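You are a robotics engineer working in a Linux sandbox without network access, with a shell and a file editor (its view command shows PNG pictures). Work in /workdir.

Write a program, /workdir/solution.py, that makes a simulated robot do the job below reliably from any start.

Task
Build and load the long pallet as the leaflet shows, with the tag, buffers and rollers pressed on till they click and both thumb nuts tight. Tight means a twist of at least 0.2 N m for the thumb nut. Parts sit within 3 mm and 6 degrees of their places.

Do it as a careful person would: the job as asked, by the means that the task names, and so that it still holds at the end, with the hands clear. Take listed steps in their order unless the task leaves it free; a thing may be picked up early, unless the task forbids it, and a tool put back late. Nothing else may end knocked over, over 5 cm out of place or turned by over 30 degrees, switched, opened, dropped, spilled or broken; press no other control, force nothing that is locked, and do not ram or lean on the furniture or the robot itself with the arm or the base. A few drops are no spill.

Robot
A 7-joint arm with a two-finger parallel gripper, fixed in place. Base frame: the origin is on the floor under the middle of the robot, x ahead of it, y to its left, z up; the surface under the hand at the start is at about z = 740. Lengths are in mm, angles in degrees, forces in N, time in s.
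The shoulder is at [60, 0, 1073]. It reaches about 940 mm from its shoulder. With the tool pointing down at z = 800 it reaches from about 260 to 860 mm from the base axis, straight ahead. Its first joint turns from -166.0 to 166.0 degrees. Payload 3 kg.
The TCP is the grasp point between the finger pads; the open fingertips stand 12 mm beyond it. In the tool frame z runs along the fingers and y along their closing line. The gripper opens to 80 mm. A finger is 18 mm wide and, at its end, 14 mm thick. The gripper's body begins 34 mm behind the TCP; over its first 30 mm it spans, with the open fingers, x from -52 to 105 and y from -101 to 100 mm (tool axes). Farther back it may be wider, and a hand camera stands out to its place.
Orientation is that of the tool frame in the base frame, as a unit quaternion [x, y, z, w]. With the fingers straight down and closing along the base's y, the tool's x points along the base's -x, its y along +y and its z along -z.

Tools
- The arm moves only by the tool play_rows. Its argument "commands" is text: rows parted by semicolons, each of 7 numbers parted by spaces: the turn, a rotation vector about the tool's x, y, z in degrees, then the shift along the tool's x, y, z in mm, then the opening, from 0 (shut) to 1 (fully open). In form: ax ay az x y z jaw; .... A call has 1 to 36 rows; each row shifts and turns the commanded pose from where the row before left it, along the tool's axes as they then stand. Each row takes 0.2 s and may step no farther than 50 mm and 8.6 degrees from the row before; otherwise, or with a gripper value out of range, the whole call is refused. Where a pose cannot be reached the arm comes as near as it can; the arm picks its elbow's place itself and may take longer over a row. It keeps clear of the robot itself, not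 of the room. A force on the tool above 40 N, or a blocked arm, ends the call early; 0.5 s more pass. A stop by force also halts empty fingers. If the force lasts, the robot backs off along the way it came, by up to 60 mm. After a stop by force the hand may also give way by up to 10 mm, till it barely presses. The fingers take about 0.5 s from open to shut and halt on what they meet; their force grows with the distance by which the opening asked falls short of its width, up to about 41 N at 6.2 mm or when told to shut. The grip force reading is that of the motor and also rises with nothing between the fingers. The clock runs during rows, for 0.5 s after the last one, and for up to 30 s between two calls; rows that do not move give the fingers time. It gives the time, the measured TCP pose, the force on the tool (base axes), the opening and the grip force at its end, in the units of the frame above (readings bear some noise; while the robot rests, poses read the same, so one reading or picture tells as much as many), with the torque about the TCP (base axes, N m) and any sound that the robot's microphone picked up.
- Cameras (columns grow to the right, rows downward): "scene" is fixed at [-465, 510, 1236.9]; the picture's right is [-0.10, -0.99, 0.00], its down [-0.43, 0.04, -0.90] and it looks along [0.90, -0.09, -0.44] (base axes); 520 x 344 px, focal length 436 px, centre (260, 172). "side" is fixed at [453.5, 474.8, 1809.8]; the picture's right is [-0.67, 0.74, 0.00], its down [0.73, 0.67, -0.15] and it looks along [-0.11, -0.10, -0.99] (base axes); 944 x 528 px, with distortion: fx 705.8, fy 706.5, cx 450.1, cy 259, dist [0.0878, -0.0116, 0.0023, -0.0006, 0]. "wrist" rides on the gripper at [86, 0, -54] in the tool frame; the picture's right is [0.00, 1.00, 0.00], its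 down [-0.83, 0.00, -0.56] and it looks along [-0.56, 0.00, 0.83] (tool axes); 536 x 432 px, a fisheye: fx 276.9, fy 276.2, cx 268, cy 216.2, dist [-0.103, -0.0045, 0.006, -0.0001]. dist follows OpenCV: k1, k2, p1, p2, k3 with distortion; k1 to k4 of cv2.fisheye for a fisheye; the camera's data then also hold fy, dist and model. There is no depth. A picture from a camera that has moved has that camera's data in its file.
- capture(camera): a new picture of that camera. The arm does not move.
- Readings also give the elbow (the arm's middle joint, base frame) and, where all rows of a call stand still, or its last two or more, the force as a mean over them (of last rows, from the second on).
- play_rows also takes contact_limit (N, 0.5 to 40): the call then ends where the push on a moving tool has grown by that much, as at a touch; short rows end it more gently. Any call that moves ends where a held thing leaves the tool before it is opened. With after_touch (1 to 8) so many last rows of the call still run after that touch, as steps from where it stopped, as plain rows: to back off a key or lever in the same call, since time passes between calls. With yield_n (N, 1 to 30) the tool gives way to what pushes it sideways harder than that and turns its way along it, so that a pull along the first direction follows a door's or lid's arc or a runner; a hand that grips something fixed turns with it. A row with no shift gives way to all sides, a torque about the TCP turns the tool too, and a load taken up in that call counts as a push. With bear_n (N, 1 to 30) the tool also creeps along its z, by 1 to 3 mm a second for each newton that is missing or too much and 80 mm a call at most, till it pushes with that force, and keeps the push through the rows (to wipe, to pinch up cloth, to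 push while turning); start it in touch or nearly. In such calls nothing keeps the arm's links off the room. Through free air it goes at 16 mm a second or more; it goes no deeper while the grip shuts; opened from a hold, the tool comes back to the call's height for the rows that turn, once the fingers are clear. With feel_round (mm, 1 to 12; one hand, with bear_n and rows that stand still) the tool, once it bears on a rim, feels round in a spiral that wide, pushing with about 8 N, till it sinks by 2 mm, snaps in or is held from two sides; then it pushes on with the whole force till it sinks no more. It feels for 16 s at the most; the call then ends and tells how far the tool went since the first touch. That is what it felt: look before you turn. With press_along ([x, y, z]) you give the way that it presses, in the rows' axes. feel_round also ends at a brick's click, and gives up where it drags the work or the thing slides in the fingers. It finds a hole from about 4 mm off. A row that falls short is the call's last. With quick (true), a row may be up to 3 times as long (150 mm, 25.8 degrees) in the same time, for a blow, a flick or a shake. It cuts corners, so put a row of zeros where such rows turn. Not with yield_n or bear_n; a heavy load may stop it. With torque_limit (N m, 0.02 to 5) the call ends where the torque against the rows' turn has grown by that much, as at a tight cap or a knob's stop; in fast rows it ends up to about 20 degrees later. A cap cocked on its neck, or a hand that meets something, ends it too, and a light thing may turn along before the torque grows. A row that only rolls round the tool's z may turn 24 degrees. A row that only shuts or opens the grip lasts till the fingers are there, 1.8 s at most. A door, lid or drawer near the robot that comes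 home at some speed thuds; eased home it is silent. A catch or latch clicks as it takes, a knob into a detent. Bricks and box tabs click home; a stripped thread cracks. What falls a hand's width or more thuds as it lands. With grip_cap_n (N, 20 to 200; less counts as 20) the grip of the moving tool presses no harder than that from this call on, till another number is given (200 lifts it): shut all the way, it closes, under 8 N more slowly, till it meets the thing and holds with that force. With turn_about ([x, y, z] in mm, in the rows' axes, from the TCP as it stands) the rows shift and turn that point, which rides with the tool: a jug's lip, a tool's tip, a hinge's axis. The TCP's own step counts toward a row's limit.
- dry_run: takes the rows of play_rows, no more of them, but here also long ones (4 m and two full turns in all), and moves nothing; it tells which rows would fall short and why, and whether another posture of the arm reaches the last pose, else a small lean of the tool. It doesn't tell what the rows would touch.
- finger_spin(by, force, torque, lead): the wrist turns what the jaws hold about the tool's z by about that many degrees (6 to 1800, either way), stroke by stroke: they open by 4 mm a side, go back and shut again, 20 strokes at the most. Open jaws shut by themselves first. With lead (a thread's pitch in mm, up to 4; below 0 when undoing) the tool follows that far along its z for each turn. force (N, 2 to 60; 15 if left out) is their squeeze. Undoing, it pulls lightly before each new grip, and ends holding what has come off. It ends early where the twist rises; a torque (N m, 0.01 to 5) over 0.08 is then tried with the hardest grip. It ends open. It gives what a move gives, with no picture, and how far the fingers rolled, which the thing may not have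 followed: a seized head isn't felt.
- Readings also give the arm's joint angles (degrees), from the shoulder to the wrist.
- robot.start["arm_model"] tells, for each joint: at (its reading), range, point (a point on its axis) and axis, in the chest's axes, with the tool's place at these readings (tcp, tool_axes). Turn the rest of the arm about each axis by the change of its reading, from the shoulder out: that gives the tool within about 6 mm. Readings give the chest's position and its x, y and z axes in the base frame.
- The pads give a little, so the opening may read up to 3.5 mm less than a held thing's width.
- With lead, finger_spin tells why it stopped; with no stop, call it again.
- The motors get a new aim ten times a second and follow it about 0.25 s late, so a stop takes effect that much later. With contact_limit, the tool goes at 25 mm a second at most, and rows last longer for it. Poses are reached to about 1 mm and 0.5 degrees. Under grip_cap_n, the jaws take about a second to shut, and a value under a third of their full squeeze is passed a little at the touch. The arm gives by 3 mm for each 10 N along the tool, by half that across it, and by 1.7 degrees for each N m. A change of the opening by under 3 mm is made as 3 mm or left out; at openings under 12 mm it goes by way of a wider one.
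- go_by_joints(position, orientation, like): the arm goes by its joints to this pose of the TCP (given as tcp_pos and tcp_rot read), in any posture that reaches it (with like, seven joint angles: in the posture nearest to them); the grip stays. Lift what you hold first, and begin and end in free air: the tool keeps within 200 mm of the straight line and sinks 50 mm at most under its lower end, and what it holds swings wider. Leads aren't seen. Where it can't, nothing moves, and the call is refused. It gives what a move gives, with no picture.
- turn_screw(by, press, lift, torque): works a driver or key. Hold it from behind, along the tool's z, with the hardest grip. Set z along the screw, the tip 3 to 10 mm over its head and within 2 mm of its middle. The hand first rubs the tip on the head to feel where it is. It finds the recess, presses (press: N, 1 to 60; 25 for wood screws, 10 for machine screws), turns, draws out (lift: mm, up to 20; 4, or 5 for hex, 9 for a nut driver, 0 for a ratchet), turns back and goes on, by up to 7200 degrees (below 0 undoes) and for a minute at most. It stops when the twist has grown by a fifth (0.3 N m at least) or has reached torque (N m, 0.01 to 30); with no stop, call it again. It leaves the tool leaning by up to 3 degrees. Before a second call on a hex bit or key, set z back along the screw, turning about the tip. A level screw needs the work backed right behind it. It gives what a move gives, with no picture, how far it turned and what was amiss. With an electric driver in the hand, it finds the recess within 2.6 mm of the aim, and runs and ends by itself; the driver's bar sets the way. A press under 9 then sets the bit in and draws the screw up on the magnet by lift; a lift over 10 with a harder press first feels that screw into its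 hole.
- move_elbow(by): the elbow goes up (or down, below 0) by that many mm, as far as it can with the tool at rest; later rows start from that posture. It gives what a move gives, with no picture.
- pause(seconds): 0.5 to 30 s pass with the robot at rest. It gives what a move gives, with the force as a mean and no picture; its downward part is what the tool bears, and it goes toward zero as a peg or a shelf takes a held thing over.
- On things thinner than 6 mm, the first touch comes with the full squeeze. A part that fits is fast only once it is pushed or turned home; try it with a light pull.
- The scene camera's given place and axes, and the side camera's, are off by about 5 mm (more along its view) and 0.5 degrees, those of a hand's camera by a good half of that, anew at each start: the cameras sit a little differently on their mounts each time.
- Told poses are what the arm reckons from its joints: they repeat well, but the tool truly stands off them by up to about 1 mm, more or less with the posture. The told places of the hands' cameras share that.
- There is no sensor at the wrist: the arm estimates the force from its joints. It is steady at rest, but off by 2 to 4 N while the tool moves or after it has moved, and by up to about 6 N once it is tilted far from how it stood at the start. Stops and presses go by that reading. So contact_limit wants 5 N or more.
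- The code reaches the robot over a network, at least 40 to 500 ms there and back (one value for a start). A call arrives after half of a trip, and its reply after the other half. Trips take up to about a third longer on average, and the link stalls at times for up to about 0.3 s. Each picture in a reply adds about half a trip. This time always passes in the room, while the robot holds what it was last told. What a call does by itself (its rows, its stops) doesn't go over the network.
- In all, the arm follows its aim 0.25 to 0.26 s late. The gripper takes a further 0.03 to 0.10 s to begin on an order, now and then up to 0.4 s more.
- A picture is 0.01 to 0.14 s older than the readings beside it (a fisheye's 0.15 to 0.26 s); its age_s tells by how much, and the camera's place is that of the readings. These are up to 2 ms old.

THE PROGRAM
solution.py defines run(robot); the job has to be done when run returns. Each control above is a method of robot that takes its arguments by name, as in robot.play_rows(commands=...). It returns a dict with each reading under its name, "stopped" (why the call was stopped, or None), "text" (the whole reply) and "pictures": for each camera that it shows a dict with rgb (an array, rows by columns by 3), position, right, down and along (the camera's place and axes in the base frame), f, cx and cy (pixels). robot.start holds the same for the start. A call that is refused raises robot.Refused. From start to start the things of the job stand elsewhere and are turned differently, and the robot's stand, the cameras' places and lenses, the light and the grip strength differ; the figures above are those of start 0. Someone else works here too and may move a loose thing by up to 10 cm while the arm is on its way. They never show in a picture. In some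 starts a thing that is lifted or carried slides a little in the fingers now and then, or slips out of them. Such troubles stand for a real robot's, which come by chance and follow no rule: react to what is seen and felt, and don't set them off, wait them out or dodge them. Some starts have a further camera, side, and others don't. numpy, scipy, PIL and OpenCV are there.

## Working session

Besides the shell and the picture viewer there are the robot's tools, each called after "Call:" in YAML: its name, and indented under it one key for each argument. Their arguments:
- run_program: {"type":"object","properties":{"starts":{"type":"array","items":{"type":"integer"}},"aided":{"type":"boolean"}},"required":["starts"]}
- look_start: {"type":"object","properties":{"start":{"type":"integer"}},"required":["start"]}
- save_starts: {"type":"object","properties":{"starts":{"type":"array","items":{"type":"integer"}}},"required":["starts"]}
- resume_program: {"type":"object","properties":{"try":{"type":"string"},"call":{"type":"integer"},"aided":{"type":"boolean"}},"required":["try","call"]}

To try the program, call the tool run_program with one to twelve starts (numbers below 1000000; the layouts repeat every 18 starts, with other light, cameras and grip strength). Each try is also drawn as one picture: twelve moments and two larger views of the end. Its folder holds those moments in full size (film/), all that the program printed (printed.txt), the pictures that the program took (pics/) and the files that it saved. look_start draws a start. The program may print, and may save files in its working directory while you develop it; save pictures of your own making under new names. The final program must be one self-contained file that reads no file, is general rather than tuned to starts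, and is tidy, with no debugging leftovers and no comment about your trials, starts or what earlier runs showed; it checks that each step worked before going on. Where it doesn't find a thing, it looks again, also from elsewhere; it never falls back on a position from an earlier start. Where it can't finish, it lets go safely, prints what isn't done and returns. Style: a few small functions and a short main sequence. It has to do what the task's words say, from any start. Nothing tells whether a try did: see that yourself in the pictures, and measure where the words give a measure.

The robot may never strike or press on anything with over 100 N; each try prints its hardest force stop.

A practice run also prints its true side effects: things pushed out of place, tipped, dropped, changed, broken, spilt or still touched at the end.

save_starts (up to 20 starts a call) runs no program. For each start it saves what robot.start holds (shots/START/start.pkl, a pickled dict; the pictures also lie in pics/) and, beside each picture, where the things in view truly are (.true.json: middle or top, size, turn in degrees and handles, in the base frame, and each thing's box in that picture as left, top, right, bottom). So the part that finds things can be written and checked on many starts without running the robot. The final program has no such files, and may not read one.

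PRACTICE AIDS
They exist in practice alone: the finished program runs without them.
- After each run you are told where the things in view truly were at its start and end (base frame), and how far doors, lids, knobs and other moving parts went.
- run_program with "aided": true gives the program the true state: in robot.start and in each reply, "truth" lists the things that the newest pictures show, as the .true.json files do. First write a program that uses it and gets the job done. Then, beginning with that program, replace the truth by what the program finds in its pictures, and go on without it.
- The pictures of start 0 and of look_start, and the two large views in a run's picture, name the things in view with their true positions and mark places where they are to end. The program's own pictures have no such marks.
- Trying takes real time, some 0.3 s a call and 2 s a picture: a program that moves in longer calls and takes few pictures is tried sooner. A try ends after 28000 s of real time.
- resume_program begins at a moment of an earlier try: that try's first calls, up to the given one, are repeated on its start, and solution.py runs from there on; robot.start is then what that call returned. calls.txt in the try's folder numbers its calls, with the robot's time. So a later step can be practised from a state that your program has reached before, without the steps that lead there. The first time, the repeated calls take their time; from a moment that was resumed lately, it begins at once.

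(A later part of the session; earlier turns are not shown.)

```bash
cd /workdir && ls && wc -l src/*.py
```

```text
__pycache__
build.sh
dev
pics
runs
shots
solution.py
src
start0
tmp
  162 src/10_geometry.py
  129 src/20_shapes.py
  105 src/30_pictures.py
  131 src/40_arm.py
   87 src/50_find.py
  319 src/55_bench.py
  157 src/60_plan.py
  225 src/70_job.py
   69 src/80_main.py
 1384 total
```

```bash
cd /workdir && cat src/10_geometry.py src/20_shapes.py
```

```text
"""Builds and loads the long pallet, guided by edge models fitted to wrist pictures.

Lengths are in mm and angles in degrees. Poses are 4x4 matrices, in the base frame unless said.
"""
from dataclasses import dataclass, replace
from functools import lru_cache
from itertools import product

import cv2
import numpy as np
from numpy.linalg import inv, norm
from scipy.spatial.transform import Rotation

UP = np.array([0.0, 0.0, 1.0])


class Trouble(Exception):
    """A step did not work."""


# ---------------------------------------------------------------- geometry

def frame(pos=(0, 0, 0), turn=(0, 0, 0)):
    """The pose with this position and rotation vector."""
    T = np.eye(4)
    T[:3, :3] = cv2.Rodrigues(np.radians(np.asarray(turn, float)))[0]
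    T[:3, 3] = pos
    return T


def spin(angle):
    return frame(turn=(0, 0, angle))


def at(T, points):
    return np.asarray(points, float) @ T[:3, :3].T + T[:3, 3]


def shifted(T, by):
    return frame(by) @ T


def turn_of(T):
    return Rotation.from_matrix(T[:3, :3]).as_rotvec(degrees=True)


def bearing(v):
    return np.degrees(np.arctan2(v[..., 1], v[..., 0]))


def angle_between(a, b):
    return np.degrees(np.arctan2(norm(np.cross(a, b)), np.dot(a, b)))


def first(pair):
    return pair[0]


def rect(w, h, x=0.0, y=0.0):
    return np.array([(-1, -1), (1, -1), (1, 1), (-1, 1)]) * (w / 2, h / 2) + (x, y)


def disc(d, x=0.0, y=0.0, n=24):
    a = np.arange(n) * 2 * np.pi / n
    return np.stack([np.cos(a), np.sin(a)], 1) * d / 2 + (x, y)


def grid(*axes):
    return np.stack(np.meshgrid(*axes, indexing="ij"), -1)


class Shape:
    """Convex prisms and marks on their faces, with their edges sampled into points."""

    def __init__(self, step=2.0):
        self.step = step
        self.solids = []
        self.edges = np.zeros((0, 13))  # point, direction, normals of both faces, sharpness

    def _edge(self, a, b, one, two, sharp, T):
        count = max(1, int(norm(b - a) / self.step))
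        points = at(T, a + np.outer((np.arange(count) + 0.5) / count, b - a))
        axes = np.array([(b - a) / norm(b - a), one, two]) @ T[:3, :3].T
        rows = np.c_[points, np.tile(np.r_[axes.ravel(), sharp], (count, 1))]
        self.edges = np.vstack([self.edges, rows])

    def mark(self, outline, z, facing=1):
        for a, b in zip(outline, np.roll(outline, -1, 0)):
            self._edge(np.r_[a, z], np.r_[b, z], facing * UP, facing * UP, True, np.eye(4))
        return self

    def bore(self, d, height, x=0.0, y=0.0):
        return self.mark(disc(d, x, y, 16), height).mark(disc(d, x, y, 16), 0, -1)

    def solid(self, rings, T=np.eye(4), foot=True, sides=True):
        """Adds the convex solid through the rings, (outline, z) from the lowest up."""
        p = np.array([np.c_[outline, np.full(len(outline), z)] for outline, z in rings])
        along = np.roll(p, -1, 1) - p
        faces = np.cross(along[:-1], p[1:] - p[:-1])
        faces /= norm(faces, axis=2)[..., None]
        for k, i in np.ndindex(p.shape[:2]):
            last = k == len(faces)
            below, above = faces[k - 1, i] if k else -UP, UP if last else faces[k, i]
            if k or foot:
                self._edge(p[k, i], p[k, i] + along[k, i], below, above, last or not k, T)
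            if sides and not last:
                self._edge(p[k, i], p[k + 1, i], above, faces[k, i - 1], above @ faces[k, i - 1] < 0.7, T)
        normals = np.vstack([*faces, UP, -UP]) @ T[:3, :3].T
        offsets = np.r_[(faces * p[:-1]).sum(2).ravel(), p[-1, 0, 2], -p[0, 0, 2]] + normals @ T[:3, 3]
        self.solids.append((normals, offsets, at(T, p.reshape(-1, 3))))
        return self

    def prism(self, outline, low, high, T=np.eye(4), **edges):
        return self.solid([(outline, low), (outline, high)], T, **edges)

    def lathe(self, *profile, n=24):
        """Adds a round solid given as (diameter, z)."""
        return self.solid([(disc(d, n=n), z) for d, z in profile])

    def corners(self):
        return np.vstack([corners for _, _, corners in self.solids])

    def size(self):
        return np.ptp(self.corners(), axis=0)

    def middle(self):
        return self.corners().min(0) + self.size() / 2

    def apart(self, A, B):
        """The farthest that a corner lies apart at the two poses."""
        return norm(at(A, self.corners()) - at(B, self.corners()), axis=1).max()

    def skin(self, step):
        """Points all over the surface."""
        points = [self.edges[:, :3], self.corners()]
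        for normals, offsets, corners in self.solids:
            box = grid(*(np.linspace(a, b, int((b - a) / step) + 2) for a, b in zip(corners.min(0), corners.max(0))))
            depth = (offsets - box @ normals.T).min(-1)
            points.append(box[(-0.01 < depth) & (depth < step / 2)])
        points = np.vstack(points)
        return points[np.unique(np.rint(points / (step / 2)), axis=0, return_index=True)[1]]

    def plus(self, other):
        both = Shape(self.step)
        both.solids, both.edges = self.solids + other.solids, np.vstack([self.edges, other.edges])
        return both

    def hides(self, points, eye):
        hidden = np.zeros(len(points), bool)
        for normals, offsets, _ in self.solids:
            rate = (eye - points) @ normals.T
            t = (offsets - 0.15 - points @ normals.T) / np.where(np.abs(rate) < 1e-9, 1e-9, rate)
            hidden |= np.where(rate < -1e-9, t, 0).max(1) < np.where(rate >= -1e-9, t, 1).min(1)
        return hidden

    def seen_edges(self, eye):
        e = self.edges
        sight = eye - e[:, :3]
        one, two = (sight * e[:, 6:9]).sum(1) > 0, (sight * e[:, 9:12]).sum(1) > 0
        e = e[np.where(e[:, 12] > 0, one | two, one != two)]
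        return e[~self.hides(e[:, :3], eye), :6]



# ---------------------------------------------------------------- the kit

PLATE_SIZE = (260, 132)
BOARD_SIZE, BOARD_MIDDLE = (700, 270), (0, -35)  # the kit board under the pallet, in the pallet's frame
BOARD_TOP, TABLE_TOP = -17.2, -25.2
BOARD_TINT, TABLE_TINT = (0, 0, -0.1), (-0.24, 0.23, -0.4)
LEAFLET_SIZE, LEAFLET_LEAN = (420, 297), 25
NEST_FLOOR = 12.0  # of a block, on which the strips lie and the nuts bear
THREAD_PITCH, NUT_TWIST = 1.25, 0.3
FINGERTIP = 11.7


def pallet_shape():
    """The plate, with the origin in the middle of its top and y toward its back."""
    s = Shape(3).prism(rect(*PLATE_SIZE), -12, 0, foot=False, sides=False)
    s.mark(disc(21, -94), 0).mark(rect(30, 12, 40, -58), 0).prism(rect(25.2, 11.2, -40, -60), 0, 9)
    for j in (-1, 1):
        s.mark(disc(8.5, -62, 29 * j, 16), 0).prism(disc(7.8, 62, 29 * j, 16), 0, 24.3, foot=False)
        for i in (-1, 1):
            s.prism(disc(6.6, 114 * i, 50 * j, 16), 0, 18, foot=False)
            s.prism(disc(13.7, 114 * i, 50 * j, 16), 0, 1.8, foot=False, sides=False)
            s.prism(disc(3.8, 122 * i, 10 * j, 12), 0, 13, foot=False)
    return s


def tag_shape():
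    return Shape(1.5).lathe((20, 0), (20, 20), (18.6, 20.7)).mark(disc(13), 20.7).mark(disc(11), 20.7)


def buffer_shape():
    return Shape().prism(rect(16, 36), 0, 18).bore(5.5, 18, 0, 10).bore(5.5, 18, 0, -10)


def roller_shape():
    return Shape(1.5).lathe((22, 0), (22, 14)).bore(8, 14)


def flag_shape():
    arc = [(9.5 * np.cos(a), 30 + 9.5 * np.sin(a)) for a in np.linspace(0, np.pi, 13)]
    return Shape(1.5).prism(np.array([(-9.5, 0), (9.5, 0), *arc]), -2.5, 2.5, frame(turn=(90, 0, 0)))


def dowel_shape():
    return Shape(1.5).lathe((6.2, 0), (8, 0.9), (8, 33.1), (6.2, 34), n=16)


def block_shape():
    s = Shape(3).prism(rect(150, 38), 0, NEST_FLOOR).bore(8.6, NEST_FLOOR, 62).bore(8.6, NEST_FLOOR, -62)
    for i in (-1, 1):
        s.prism(rect(95, 2.8, 0, 17.1 * i), NEST_FLOOR, 16, foot=False, sides=False)
        s.prism(rect(2.8, 31.4, 46.1 * i), NEST_FLOOR, 16, sides=False)
    return s


def nut_shape():
    return Shape(1.5).lathe((16, 0), (16, 6)).lathe((26, 6), (26, 16)).bore(8.4, 16)


def strip_shape():
    return Shape().prism(rect(88, 30), 0, 16).mark(rect(85.6, 10.2), 16)


def finger_shape(width, grow=0.0):
    """Both fingers in the tool frame, at this opening."""
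    s = Shape(4)
    for side in (frame(turn=(0, -90, 0)), spin(180) @ frame(turn=(0, -90, 0))):
        tip = np.array([(-7.0, 0), (FINGERTIP, 0), (FINGERTIP, 14.3), (-7, 14.3)])
        shank = np.array([(-36.0, 12), (-23, 12), (-7, 5), (-7, 14.3), (-23, 26), (-36, 26)])
        for outline in (tip, shank):
            s.prism(outline + (0, width / 2), -9 - grow, 9 + grow, side)
    return s


def hand_shape():
    """The gripper's body, its camera and the flange, in the tool frame."""
    s = Shape(6).prism(rect(41, 202), -100, -34).prism(disc(88), -260, -100).prism(disc(56, -43, -43), -138, -103)
    camera = np.array([(30.0, -94), (86, -86), (105, -64), (95, -46), (30, -84)])
    s.prism(rect(22, 34, -41), -82, -40).prism(camera, -17, 17, frame(turn=(90, 0, 0)))
    return s.prism(disc(125), -270, -160)


@dataclass(eq=False)
class Kind:
    """A kind of part. Its frame has the origin in the middle of its foot, and z up as it is fitted."""
    name: str
    shape: Shape
    tint: tuple  # redness, blueness and brightness against the board's colour
    seats: list  # its places on the pallet
    mouth: float  # the height of its foot over the pallet at which it begins to go on or in
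    tip: float  # how far the fingertips keep above its foot
    rests: tuple = ()  # turns that lay it on its other sides
    is_round: bool = False
    flips: bool = False  # both ends are alike
    clicks: bool = False
    force: float = 8.0  # with which it is pushed on while it is held
    stand: Shape = None  # the holder that it comes in
    waist: float = 0.0  # the height from which on it has its full width

    def most_lean(self):
        """How far the hand may lean while it fits the part. One that can't be stood up on the board needs more."""
        return 60 if self.stand else 25

    def turns(self):
        """The turns that leave it looking the same."""
        spins = [spin(a) for a in range(0, 360, 15 if self.is_round else 180)]
        flip = frame((0, 0, self.shape.size()[2]), (0, 180, 0))
        return spins + [flip @ S for S in spins if self.flips]


PALLET, HAND = pallet_shape(), hand_shape().skin(14)
BOARD = Shape(1000).prism(rect(*BOARD_SIZE, *BOARD_MIDDLE), TABLE_TOP, BOARD_TOP)
SIDE, END, OVER = (0, 90, 0), (90, 0, 0), (0, 180, 0)
TAG = Kind("tag", tag_shape(), (0.11, -0.64, -0.25), [(-94, 0, -8)], 0, 10, (SIDE, OVER), is_round=True, clicks=True)
BUFFER = Kind("buffer", buffer_shape(), (0.72, 0.1, -0.85), [(-122, 0, 0), (122, 0, 0)], 13, 5.5, (SIDE, END),
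              flips=True, clicks=True, force=22)
ROLLER = Kind("roller", roller_shape(), (-0.03, 0.06, 0.1), [(x, y, 2) for y in (50, -50) for x in (-114, 114)], 18, 3,
              (SIDE,), is_round=True, flips=True, clicks=True, force=22)
FLAG = Kind("flag", flag_shape(), (-0.08, 0.2, -0.7), [(-40, -60, 0)], 9, 14, (END, SIDE),
            stand=Shape().prism(rect(26, 12), 0, 9))
DOWEL = Kind("dowel", dowel_shape(), (-0.04, 0.12, -0.45), [(-62, 29, -10), (-62, -29, -10)], 0, 18, (SIDE,),
             is_round=True, flips=True, stand=Shape().lathe((18, 0), (18, 15)))
BLOCK = Kind("nest block", block_shape(), (-0.08, 0.22, -0.9), [(0, 29, 0), (0, -29, 0)], 24.3, 2.5)
NUT = Kind("thumb nut", nut_shape(), (0.13, -0.38, -0.4), [(62, 29, 20.5), (62, -29, 20.5)], 24.3, 7.5,
           (SIDE, OVER, (0, 50, 0)), is_round=True, waist=6)
BLUE = Kind("blue strip", strip_shape(), (-0.33, 0.45, -0.7), [(0, 29, NEST_FLOOR)], 16, 7.5)
ORANGE = Kind("orange strip", strip_shape(), (0.38, -0.19, -0.55), [(0, -29, NEST_FLOOR)], 16, 7.5)
STEPS = (TAG, BUFFER, ROLLER, FLAG, DOWEL, BLOCK, NUT, BLUE, ORANGE)
```

```bash
cd /workdir && cat src/30_pictures.py src/40_arm.py src/50_find.py
```

```text
# ---------------------------------------------------------------- pictures

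class View:
    """A wrist picture. `told` is the camera's pose as told, `eye` as calibrated."""

    def __init__(self, picture, correction=np.eye(4), covers=()):
        self.rgb = cv2.GaussianBlur(picture["rgb"].astype(np.float32), (0, 0), 0.6)
        self.focal = np.array([picture["f"], picture.get("fy", picture["f"])])
        self.centre = np.array([picture["cx"], picture["cy"]])
        self.lens = np.r_[np.asarray(picture["dist"], float)[::-1], 1]
        u, _, vt = np.linalg.svd(np.array([picture["right"], picture["down"], picture["along"]], float).T)
        self.told = frame(picture["position"])
        self.told[:3, :3] = u @ vt
        self.eye = self.told @ correction
        self.covers = list(covers)  # (shape, pose) of what is known to stand in the way

    def pixels(self, q):
        """Where points given in the camera's frame show."""
        r = np.hypot(q[..., 0], q[..., 1]) + 1e-9
        t = np.arctan2(r, q[..., 2])
        return q[..., :2] * (t * np.polyval(self.lens, t * t) / r)[..., None] * self.focal + self.centre

    def colours(self, px):
        px = px.astype(np.float32)
        return cv2.remap(self.rgb, px[..., 0], px[..., 1], cv2.INTER_LINEAR, borderMode=cv2.BORDER_REPLICATE)

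    def shows(self, q, covers=()):
        """Which points (camera frame) lie within the lens's circle, above the hand and behind no cover."""
        px = self.pixels(q)
        x, y = np.moveaxis(px - self.centre, -1, 0)
        shown = (np.hypot(x, y) < 258) & (px[..., 1] > 6) & (y < 180 - x * x / 620) & (q[..., 2] > 0)
        for shape, pose in [*self.covers, *covers]:
            T = inv(pose) @ self.eye
            shown[shown] = ~shape.hides(at(T, q[shown]), T[:3, 3])
        return shown

    def onto(self, points):
        """The colours seen at a sheet of points, and which of them are in view."""
        q = at(inv(self.eye), points)
        return self.colours(self.pixels(q)), self.shows(q)


def match_edges(view, shape, T, reach, covers):
    """For the shape's edges at T (camera frame): points, the pixels found for them, normals, strengths."""
    e = shape.seen_edges(inv(T)[:3, 3])
    e = e[view.shows(at(T, e[:, :3]), covers)]
    if not len(e):
        return np.zeros((0, 3)), np.zeros((0, 2)), np.zeros((0, 2)), np.zeros(0)
    px = view.pixels(at(T, e[:, :3]))
    along = view.pixels(at(T, e[:, :3] + 0.1 * e[:, 3:])) - px
    along /= norm(along, axis=1)[:, None] + 1e-12
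    normal = along[:, ::-1] * (-1, 1)
    s = np.arange(-np.ceil(2 * reach) - 2, np.ceil(2 * reach) + 3) / 2
    line = px[:, None] + s[:, None] * normal[:, None]
    colour = sum(view.colours(line + k * along[:, None]) for k in (-1, 0, 1)) / 3
    slope = norm(colour[:, 2:] - colour[:, :-2], axis=2) / (colour.mean((1, 2))[:, None] + 60)
    middle = slope[:, 1:-1]
    peak = np.where((middle >= slope[:, :-2]) & (middle > slope[:, 2:]), middle, 0)
    k = (np.sqrt(peak) * np.exp(-0.7 * (s[2:-2] / reach) ** 2)).argmax(1)
    i = np.arange(len(k))
    a, b, c = slope[i, k], slope[i, k + 1], slope[i, k + 2]
    found = s[k + 2] + 0.25 * np.clip((c - a) / (2 * b - a - c + 1e-9), -1, 1)
    return e[:, :3], px + found[:, None] * normal, normal, np.clip((peak[i, k] - 0.012) / 0.05, 0, 1)


def adjust(views, shape, poses, spread, reaches, covers=()):
    """Finds the x for which the shape at poses(x), one for each camera, lies on the pictures' edges.

    Returns x and the share of the shape's edges that the pictures bear out.
    """
    spread = np.asarray(spread, float)
    x = np.zeros(len(spread))
    for reach in reaches:
        matches = [match_edges(v, shape, T, reach, covers) for v, T in zip(views, poses(x))]
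        strength = np.concatenate([m[3] for m in matches])
        if len(strength) < 12:
            return x, 0.0

        def misses(y):
            return np.concatenate([((v.pixels(at(T, points)) - px) * normal).sum(1)
                                   for v, T, (points, px, normal, _) in zip(views, poses(y), matches)])

        miss = misses(x)
        J = np.stack([(misses(x + 1e-3 * unit) - miss) / 1e-3 for unit in np.eye(len(x))], 1)
        weight = strength
        for _ in range(6):
            step = -np.linalg.solve(J.T @ (J * weight[:, None]) + np.diag(spread ** -2),
                                    J.T @ (weight * miss) + x / spread ** 2)
            left = miss + J @ step
            weight = strength / (1 + (left / (0.4 * reach)) ** 2) ** 2
        x = x + step
    return x, float(np.mean(strength * np.exp(-(left / 0.8) ** 2)))


def fit(views, shape, pose, spread, reaches=(5, 3, 2, 1.5), covers=(), axes=np.eye(4)):
    """Refines a pose. The spread tells how far it may shift along, and turn about, the given axes."""
    pivot = axes.copy()
    pivot[:3, 3] = at(pose, shape.middle())
    local = inv(pivot) @ pose
    to_camera = [inv(v.eye) @ pivot for v in views]
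    x, quality = adjust(views, shape, lambda y: [T @ frame(y[:3], y[3:]) @ local for T in to_camera],
                        spread, reaches, covers)
    return pivot @ frame(x[:3], x[3:]) @ local, quality



# ---------------------------------------------------------------- the arm

SHOULDER = np.array([60.0, 0.0, 1073.0])
DOWN = frame(turn=(0, 180, 0))  # fingers down, the hand's camera looking toward +x
YAW_MIDDLE, YAW_PLAY = 45, 155  # the last joint's range, as the hand's yaw against the arm's bearing


def hand_pose(pos, yaw, lean=0.0):
    """Fingers down, the camera looking toward `yaw` and the fingertips leaning that way."""
    return frame(pos, (0, 0, yaw)) @ DOWN @ frame(turn=(0, -lean, 0))


def wrist_from_shoulder(T):
    return T[..., :3, 3] - 207 * T[..., :3, 2] - SHOULDER


def slack(T):
    """How much farther the arm could stretch at these tool poses."""
    way = wrist_from_shoulder(T)
    along = (way * T[..., :3, 2]).sum(-1)
    return 719 - np.hypot(along, np.sqrt((way * way).sum(-1) - along ** 2) - 88)


def wound(T):
    """How far these tool poses turn the last joint from the middle of its range."""
    M = T @ DOWN
    yaw = np.degrees(np.arctan2(M[..., 1, 0] - M[..., 0, 1], M[..., 0, 0] + M[..., 1, 1]))
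    return (yaw - bearing(T[..., :3, 3] - SHOULDER) - YAW_MIDDLE + 180) % 360 - 180


def lean_of(T):
    return np.degrees(np.arccos(np.clip(-T[..., 2, 2], -1, 1)))


def nearest_in_reach(T, spare=12.0):
    """The pose itself, or one moved toward the robot till the arm reaches it."""
    inward = (SHOULDER - T[:3, 3]) * (1, 1, 0)
    while slack(T) < spare:
        T = shifted(T, 2 * inward / norm(inward))
    return T


def between(A, B, step=45.0):
    """Poses from A to B, each one row from the last, that keep the last joint within its range."""
    yaw_a, yaw_b = (wound(T) + YAW_MIDDLE + bearing(T[:3, 3] - SHOULDER) for T in (A, B))
    lean_a, lean_b = turn_of(spin(-yaw_a) @ A @ DOWN), turn_of(spin(-yaw_b) @ B @ DOWN)
    turn = abs(yaw_b - yaw_a) + norm(lean_b - lean_a)
    count = max(1, int(np.ceil(max(norm(B[:3, 3] - A[:3, 3]) / step, turn / 8.2))))
    return [frame(A[:3, 3] + f * (B - A)[:3, 3], (0, 0, yaw_a + f * (yaw_b - yaw_a)))
            @ frame(turn=lean_a + f * (lean_b - lean_a)) @ DOWN for f in np.arange(1, count + 1) / count]


class Arm:
    """Keeps the commanded pose (`aim`) and turns poses into rows."""

    def __init__(self, robot):
        self.robot = robot
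        self.clicks = 0
        self.read(robot.start)
        self.aim = self.pose
        self.opening = min(self.width, 80.0)
        self.correction = np.eye(4)
        self.mount = inv(self.pose) @ View(robot.start["pictures"]["wrist"]).told

    def read(self, reply):
        self.pose = frame(reply["tcp_pos"], Rotation.from_quat(reply["tcp_rot"]).as_rotvec(degrees=True))
        self.width = reply["gripper_width"]
        self.clicks += any(sound in str(reply.get("heard")) for sound in ("snap", "click"))
        return reply.get("stopped")

    def rows(self, poses):
        steps = [inv(A) @ B for A, B in zip([self.aim, *poses], poses)]
        return "; ".join(" ".join(f"{v:.4f}" for v in (*turn_of(S), *S[:3, 3], self.opening / 80)) for S in steps)

    def play(self, poses, **options):
        """Runs through the poses. Returns why the arm was stopped, or None."""
        for start in range(0, len(poses), 36):
            batch = poses[start:start + 36]
            stop = self.read(self.robot.play_rows(commands=self.rows(batch), **options))
            self.aim = self.pose if stop or "feel_round" in options else batch[-1]
            if stop and "left the tool" in stop:
                raise Trouble("the part slipped out of the fingers")
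            if stop:
                return stop
        return None

    def move(self, *targets, step=45.0):
        """Goes through free air from target to target, with a short rest at each."""
        poses = [self.aim]
        for T in targets:
            poses += [nearest_in_reach(P, 2) for P in (*between(poses[-1], T, step), T)]
        stop = self.play(poses[1:])
        if stop or norm((self.aim - self.pose)[:3, 3]) > 6:
            self.aim = self.pose
            raise Trouble(f"the arm did not get through ({stop or 'it fell short'})")

    def push(self, by, force, step=2.5):
        """Shifts the hand till it meets that force. Tells whether it did."""
        return self.play(between(self.aim, shifted(self.aim, by), step), contact_limit=force) is not None

    def feel(self, width, force):
        """Feels round for the way down, then pushes on with that force."""
        self.play([self.aim] * 3, bear_n=force, feel_round=width, press_along=list(-self.aim[2, :3]))

    def centre(self, target, axis):
        """Shifts the hand till its measured position lies on the line through the target along the axis."""
        for _ in range(3):
            miss = (target - self.pose)[:3, 3]
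            miss -= axis * (miss @ axis)
            if norm(miss) < 0.35:
                return
            self.move(shifted(self.aim, miss))

    def grip(self, opening):
        self.opening = float(np.clip(opening, 0, 80))
        self.play([self.aim] * 2)

    def reaches(self, *targets):
        """Asks the robot whether it can go through these poses."""
        poses = [self.aim]
        for T in targets:
            poses += between(poses[-1], T)[::-4][::-1]
        return "would fall short" not in self.robot.dry_run(commands=self.rows(poses[1:]))

    def look(self):
        view = View(self.robot.capture(camera="wrist")["pictures"]["wrist"], self.correction)
        view.tool = view.told @ inv(self.mount)
        view.covers = [(finger_shape(self.width, 1.5), view.tool)]
        return view

# ---------------------------------------------------------------- finding the pallet

def warmth(rgb):
    """High on the beige board, low on the blue table."""
    return (rgb[..., 0] - rgb[..., 2]) / (rgb.sum(-1) + 30)


def pallet_guesses(view, table_z, cell=6.0):
    """Poses at which a grey plate lies on a beige board that lies on a blue table, best first."""
    middle = view.eye[:3, 3] + view.eye[:3, 2] * (table_z - view.eye[2, 3]) / view.eye[2, 2]
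    span = np.arange(-100, 100) * cell
    points = grid(middle[0] + span, middle[1] + span, [table_z + 15])[:, :, 0]
    rgb, shown = view.onto(points)
    shown = shown.astype(np.float32)
    warm = warmth(rgb) * shown
    layers = np.dstack([shown, warm, warm ** 2])
    guesses = []
    for yaw in range(0, 360, 4):
        local = at(spin(-yaw), grid(span[30:-29], span[30:-29], [0])[:, :, 0])[..., :2]
        plate = (np.abs(local) - (130, 66)).max(-1)
        board = (np.abs(local - BOARD_MIDDLE) - np.divide(BOARD_SIZE, 2)).max(-1)
        means, scatter = [], 1e-4
        for zone, least in ((plate < 0, 0.7), ((0 < plate) & (plate < 50) & (board < 0), 0.4),
                            ((0 < board) & (board < 30), 0.3)):
            sums = cv2.filter2D(layers, -1, (zone / zone.sum()).astype(np.float32), borderType=cv2.BORDER_CONSTANT)
            share = np.where(sums[..., 0] > least, sums[..., 0], np.nan)
            means.append(sums[..., 1] / share)
            scatter = scatter + np.abs(sums[..., 2] / share - means[-1] ** 2)
        score = np.nan_to_num(np.minimum(means[1] - means[0], means[0] - means[2]) / np.sqrt(scatter))
        best = np.unravel_index(score.argmax(), score.shape)
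        guesses.append((score[best], frame((*points[best][:2], table_z - TABLE_TOP), (0, 0, yaw))))
    return [pose for score, pose in sorted(guesses, key=lambda g: -g[0])[:4] if score > 0]


def spot_pallet(view, table_z):
    fits = [fit([view], PALLET, pose, (15, 15, 8, 0.3, 0.3, 4), (9, 7, 5, 3, 2, 1.5))
            for pose in pallet_guesses(view, table_z)]
    return max(fits, key=lambda f: f[1], default=(None, 0.0))


def over(pallet, pos, yaw=0.0, lean=0.0, roll=0.0):
    """A hand pose given in the pallet's frame; at yaw 0 the camera looks toward the pallet's back."""
    pose = hand_pose(at(pallet, pos), bearing(pallet[:3, 1]) + yaw, lean) @ frame(turn=(roll, 0, 0))
    return nearest_in_reach(pose)


def find_pallet(arm):
    """Looks from where the hand is, then round the robot; every find is checked from above."""
    table_z = 740.0
    scene = arm.robot.start["pictures"]["scene"]
    watched = scene["position"] + scene["along"] * (table_z - scene["position"][2]) / scene["along"][2]
    for turn in (None, 0, 35, -35, 70, -70):
        if turn is not None:
            yaw = bearing(watched - SHOULDER) + turn
            arm.move(hand_pose(at(frame(SHOULDER * (1, 1, 0), (0, 0, yaw)), (480, 0, 1070)), yaw))
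        pallet, quality = spot_pallet(arm.look(), table_z)
        if quality < 0.3:
            continue
        yaw = bearing(pallet[:3, 3] - SHOULDER)
        arm.move(nearest_in_reach(hand_pose(at(frame(pallet[:3, 3], (0, 0, yaw)), (-50, 0, 210)), yaw)))
        view = arm.look()
        pallet, quality = max((fit([view], PALLET, pallet @ spin(a), (10, 10, 8, 0.3, 0.3, 3), (9, 7, 5, 3, 2, 1.5))
                               for a in (0, 180)), key=lambda f: f[1])
        if quality > 0.45:
            return pallet
    raise Trouble("the pallet was not found")


def calibrate(arm, pallet):
    """Finds how the hand's camera truly sits from views of the pallet. Returns the pallet's pose."""
    views, mounts = [], []
    for pos, *angles in (((0, -5, 85), -80), ((-35, -10, 90), -10, 0, 22), ((0, -10, 80), 0, 20),
                         ((35, -10, 90), 10, 0, -22), ((0, -5, 85), 90), ((0, -60, 85), 160)):
        arm.move(*[over(pallet, pos, *angles)] * 2)
        views.append(arm.look())
        mounts.append(inv(arm.pose) @ views[-1].told)
    arm.mount = frame(np.mean(mounts, 0)[:3, 3], np.mean([turn_of(m) for m in mounts], 0))
    pallet = frame(pallet[:3, 3], (0, 0, bearing(pallet[:3, 0])))
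    x, quality = adjust(views, PALLET,
                        lambda y: [inv(v.told @ frame(y[6:9], y[9:])) @ pallet @ frame(y[:3], y[3:6]) for v in views],
                        (8, 8, 8, 1e-3, 1e-3, 1, 4, 4, 5, 0.5, 0.5, 0.5), (14, 11, 8, 6, 4, 3, 2, 1.5, 1.5))
    if quality < 0.45:
        raise Trouble("the hand's camera could not be calibrated")
    arm.correction = frame(x[6:9], x[9:])
    return pallet @ frame(x[:3], x[3:6])
```

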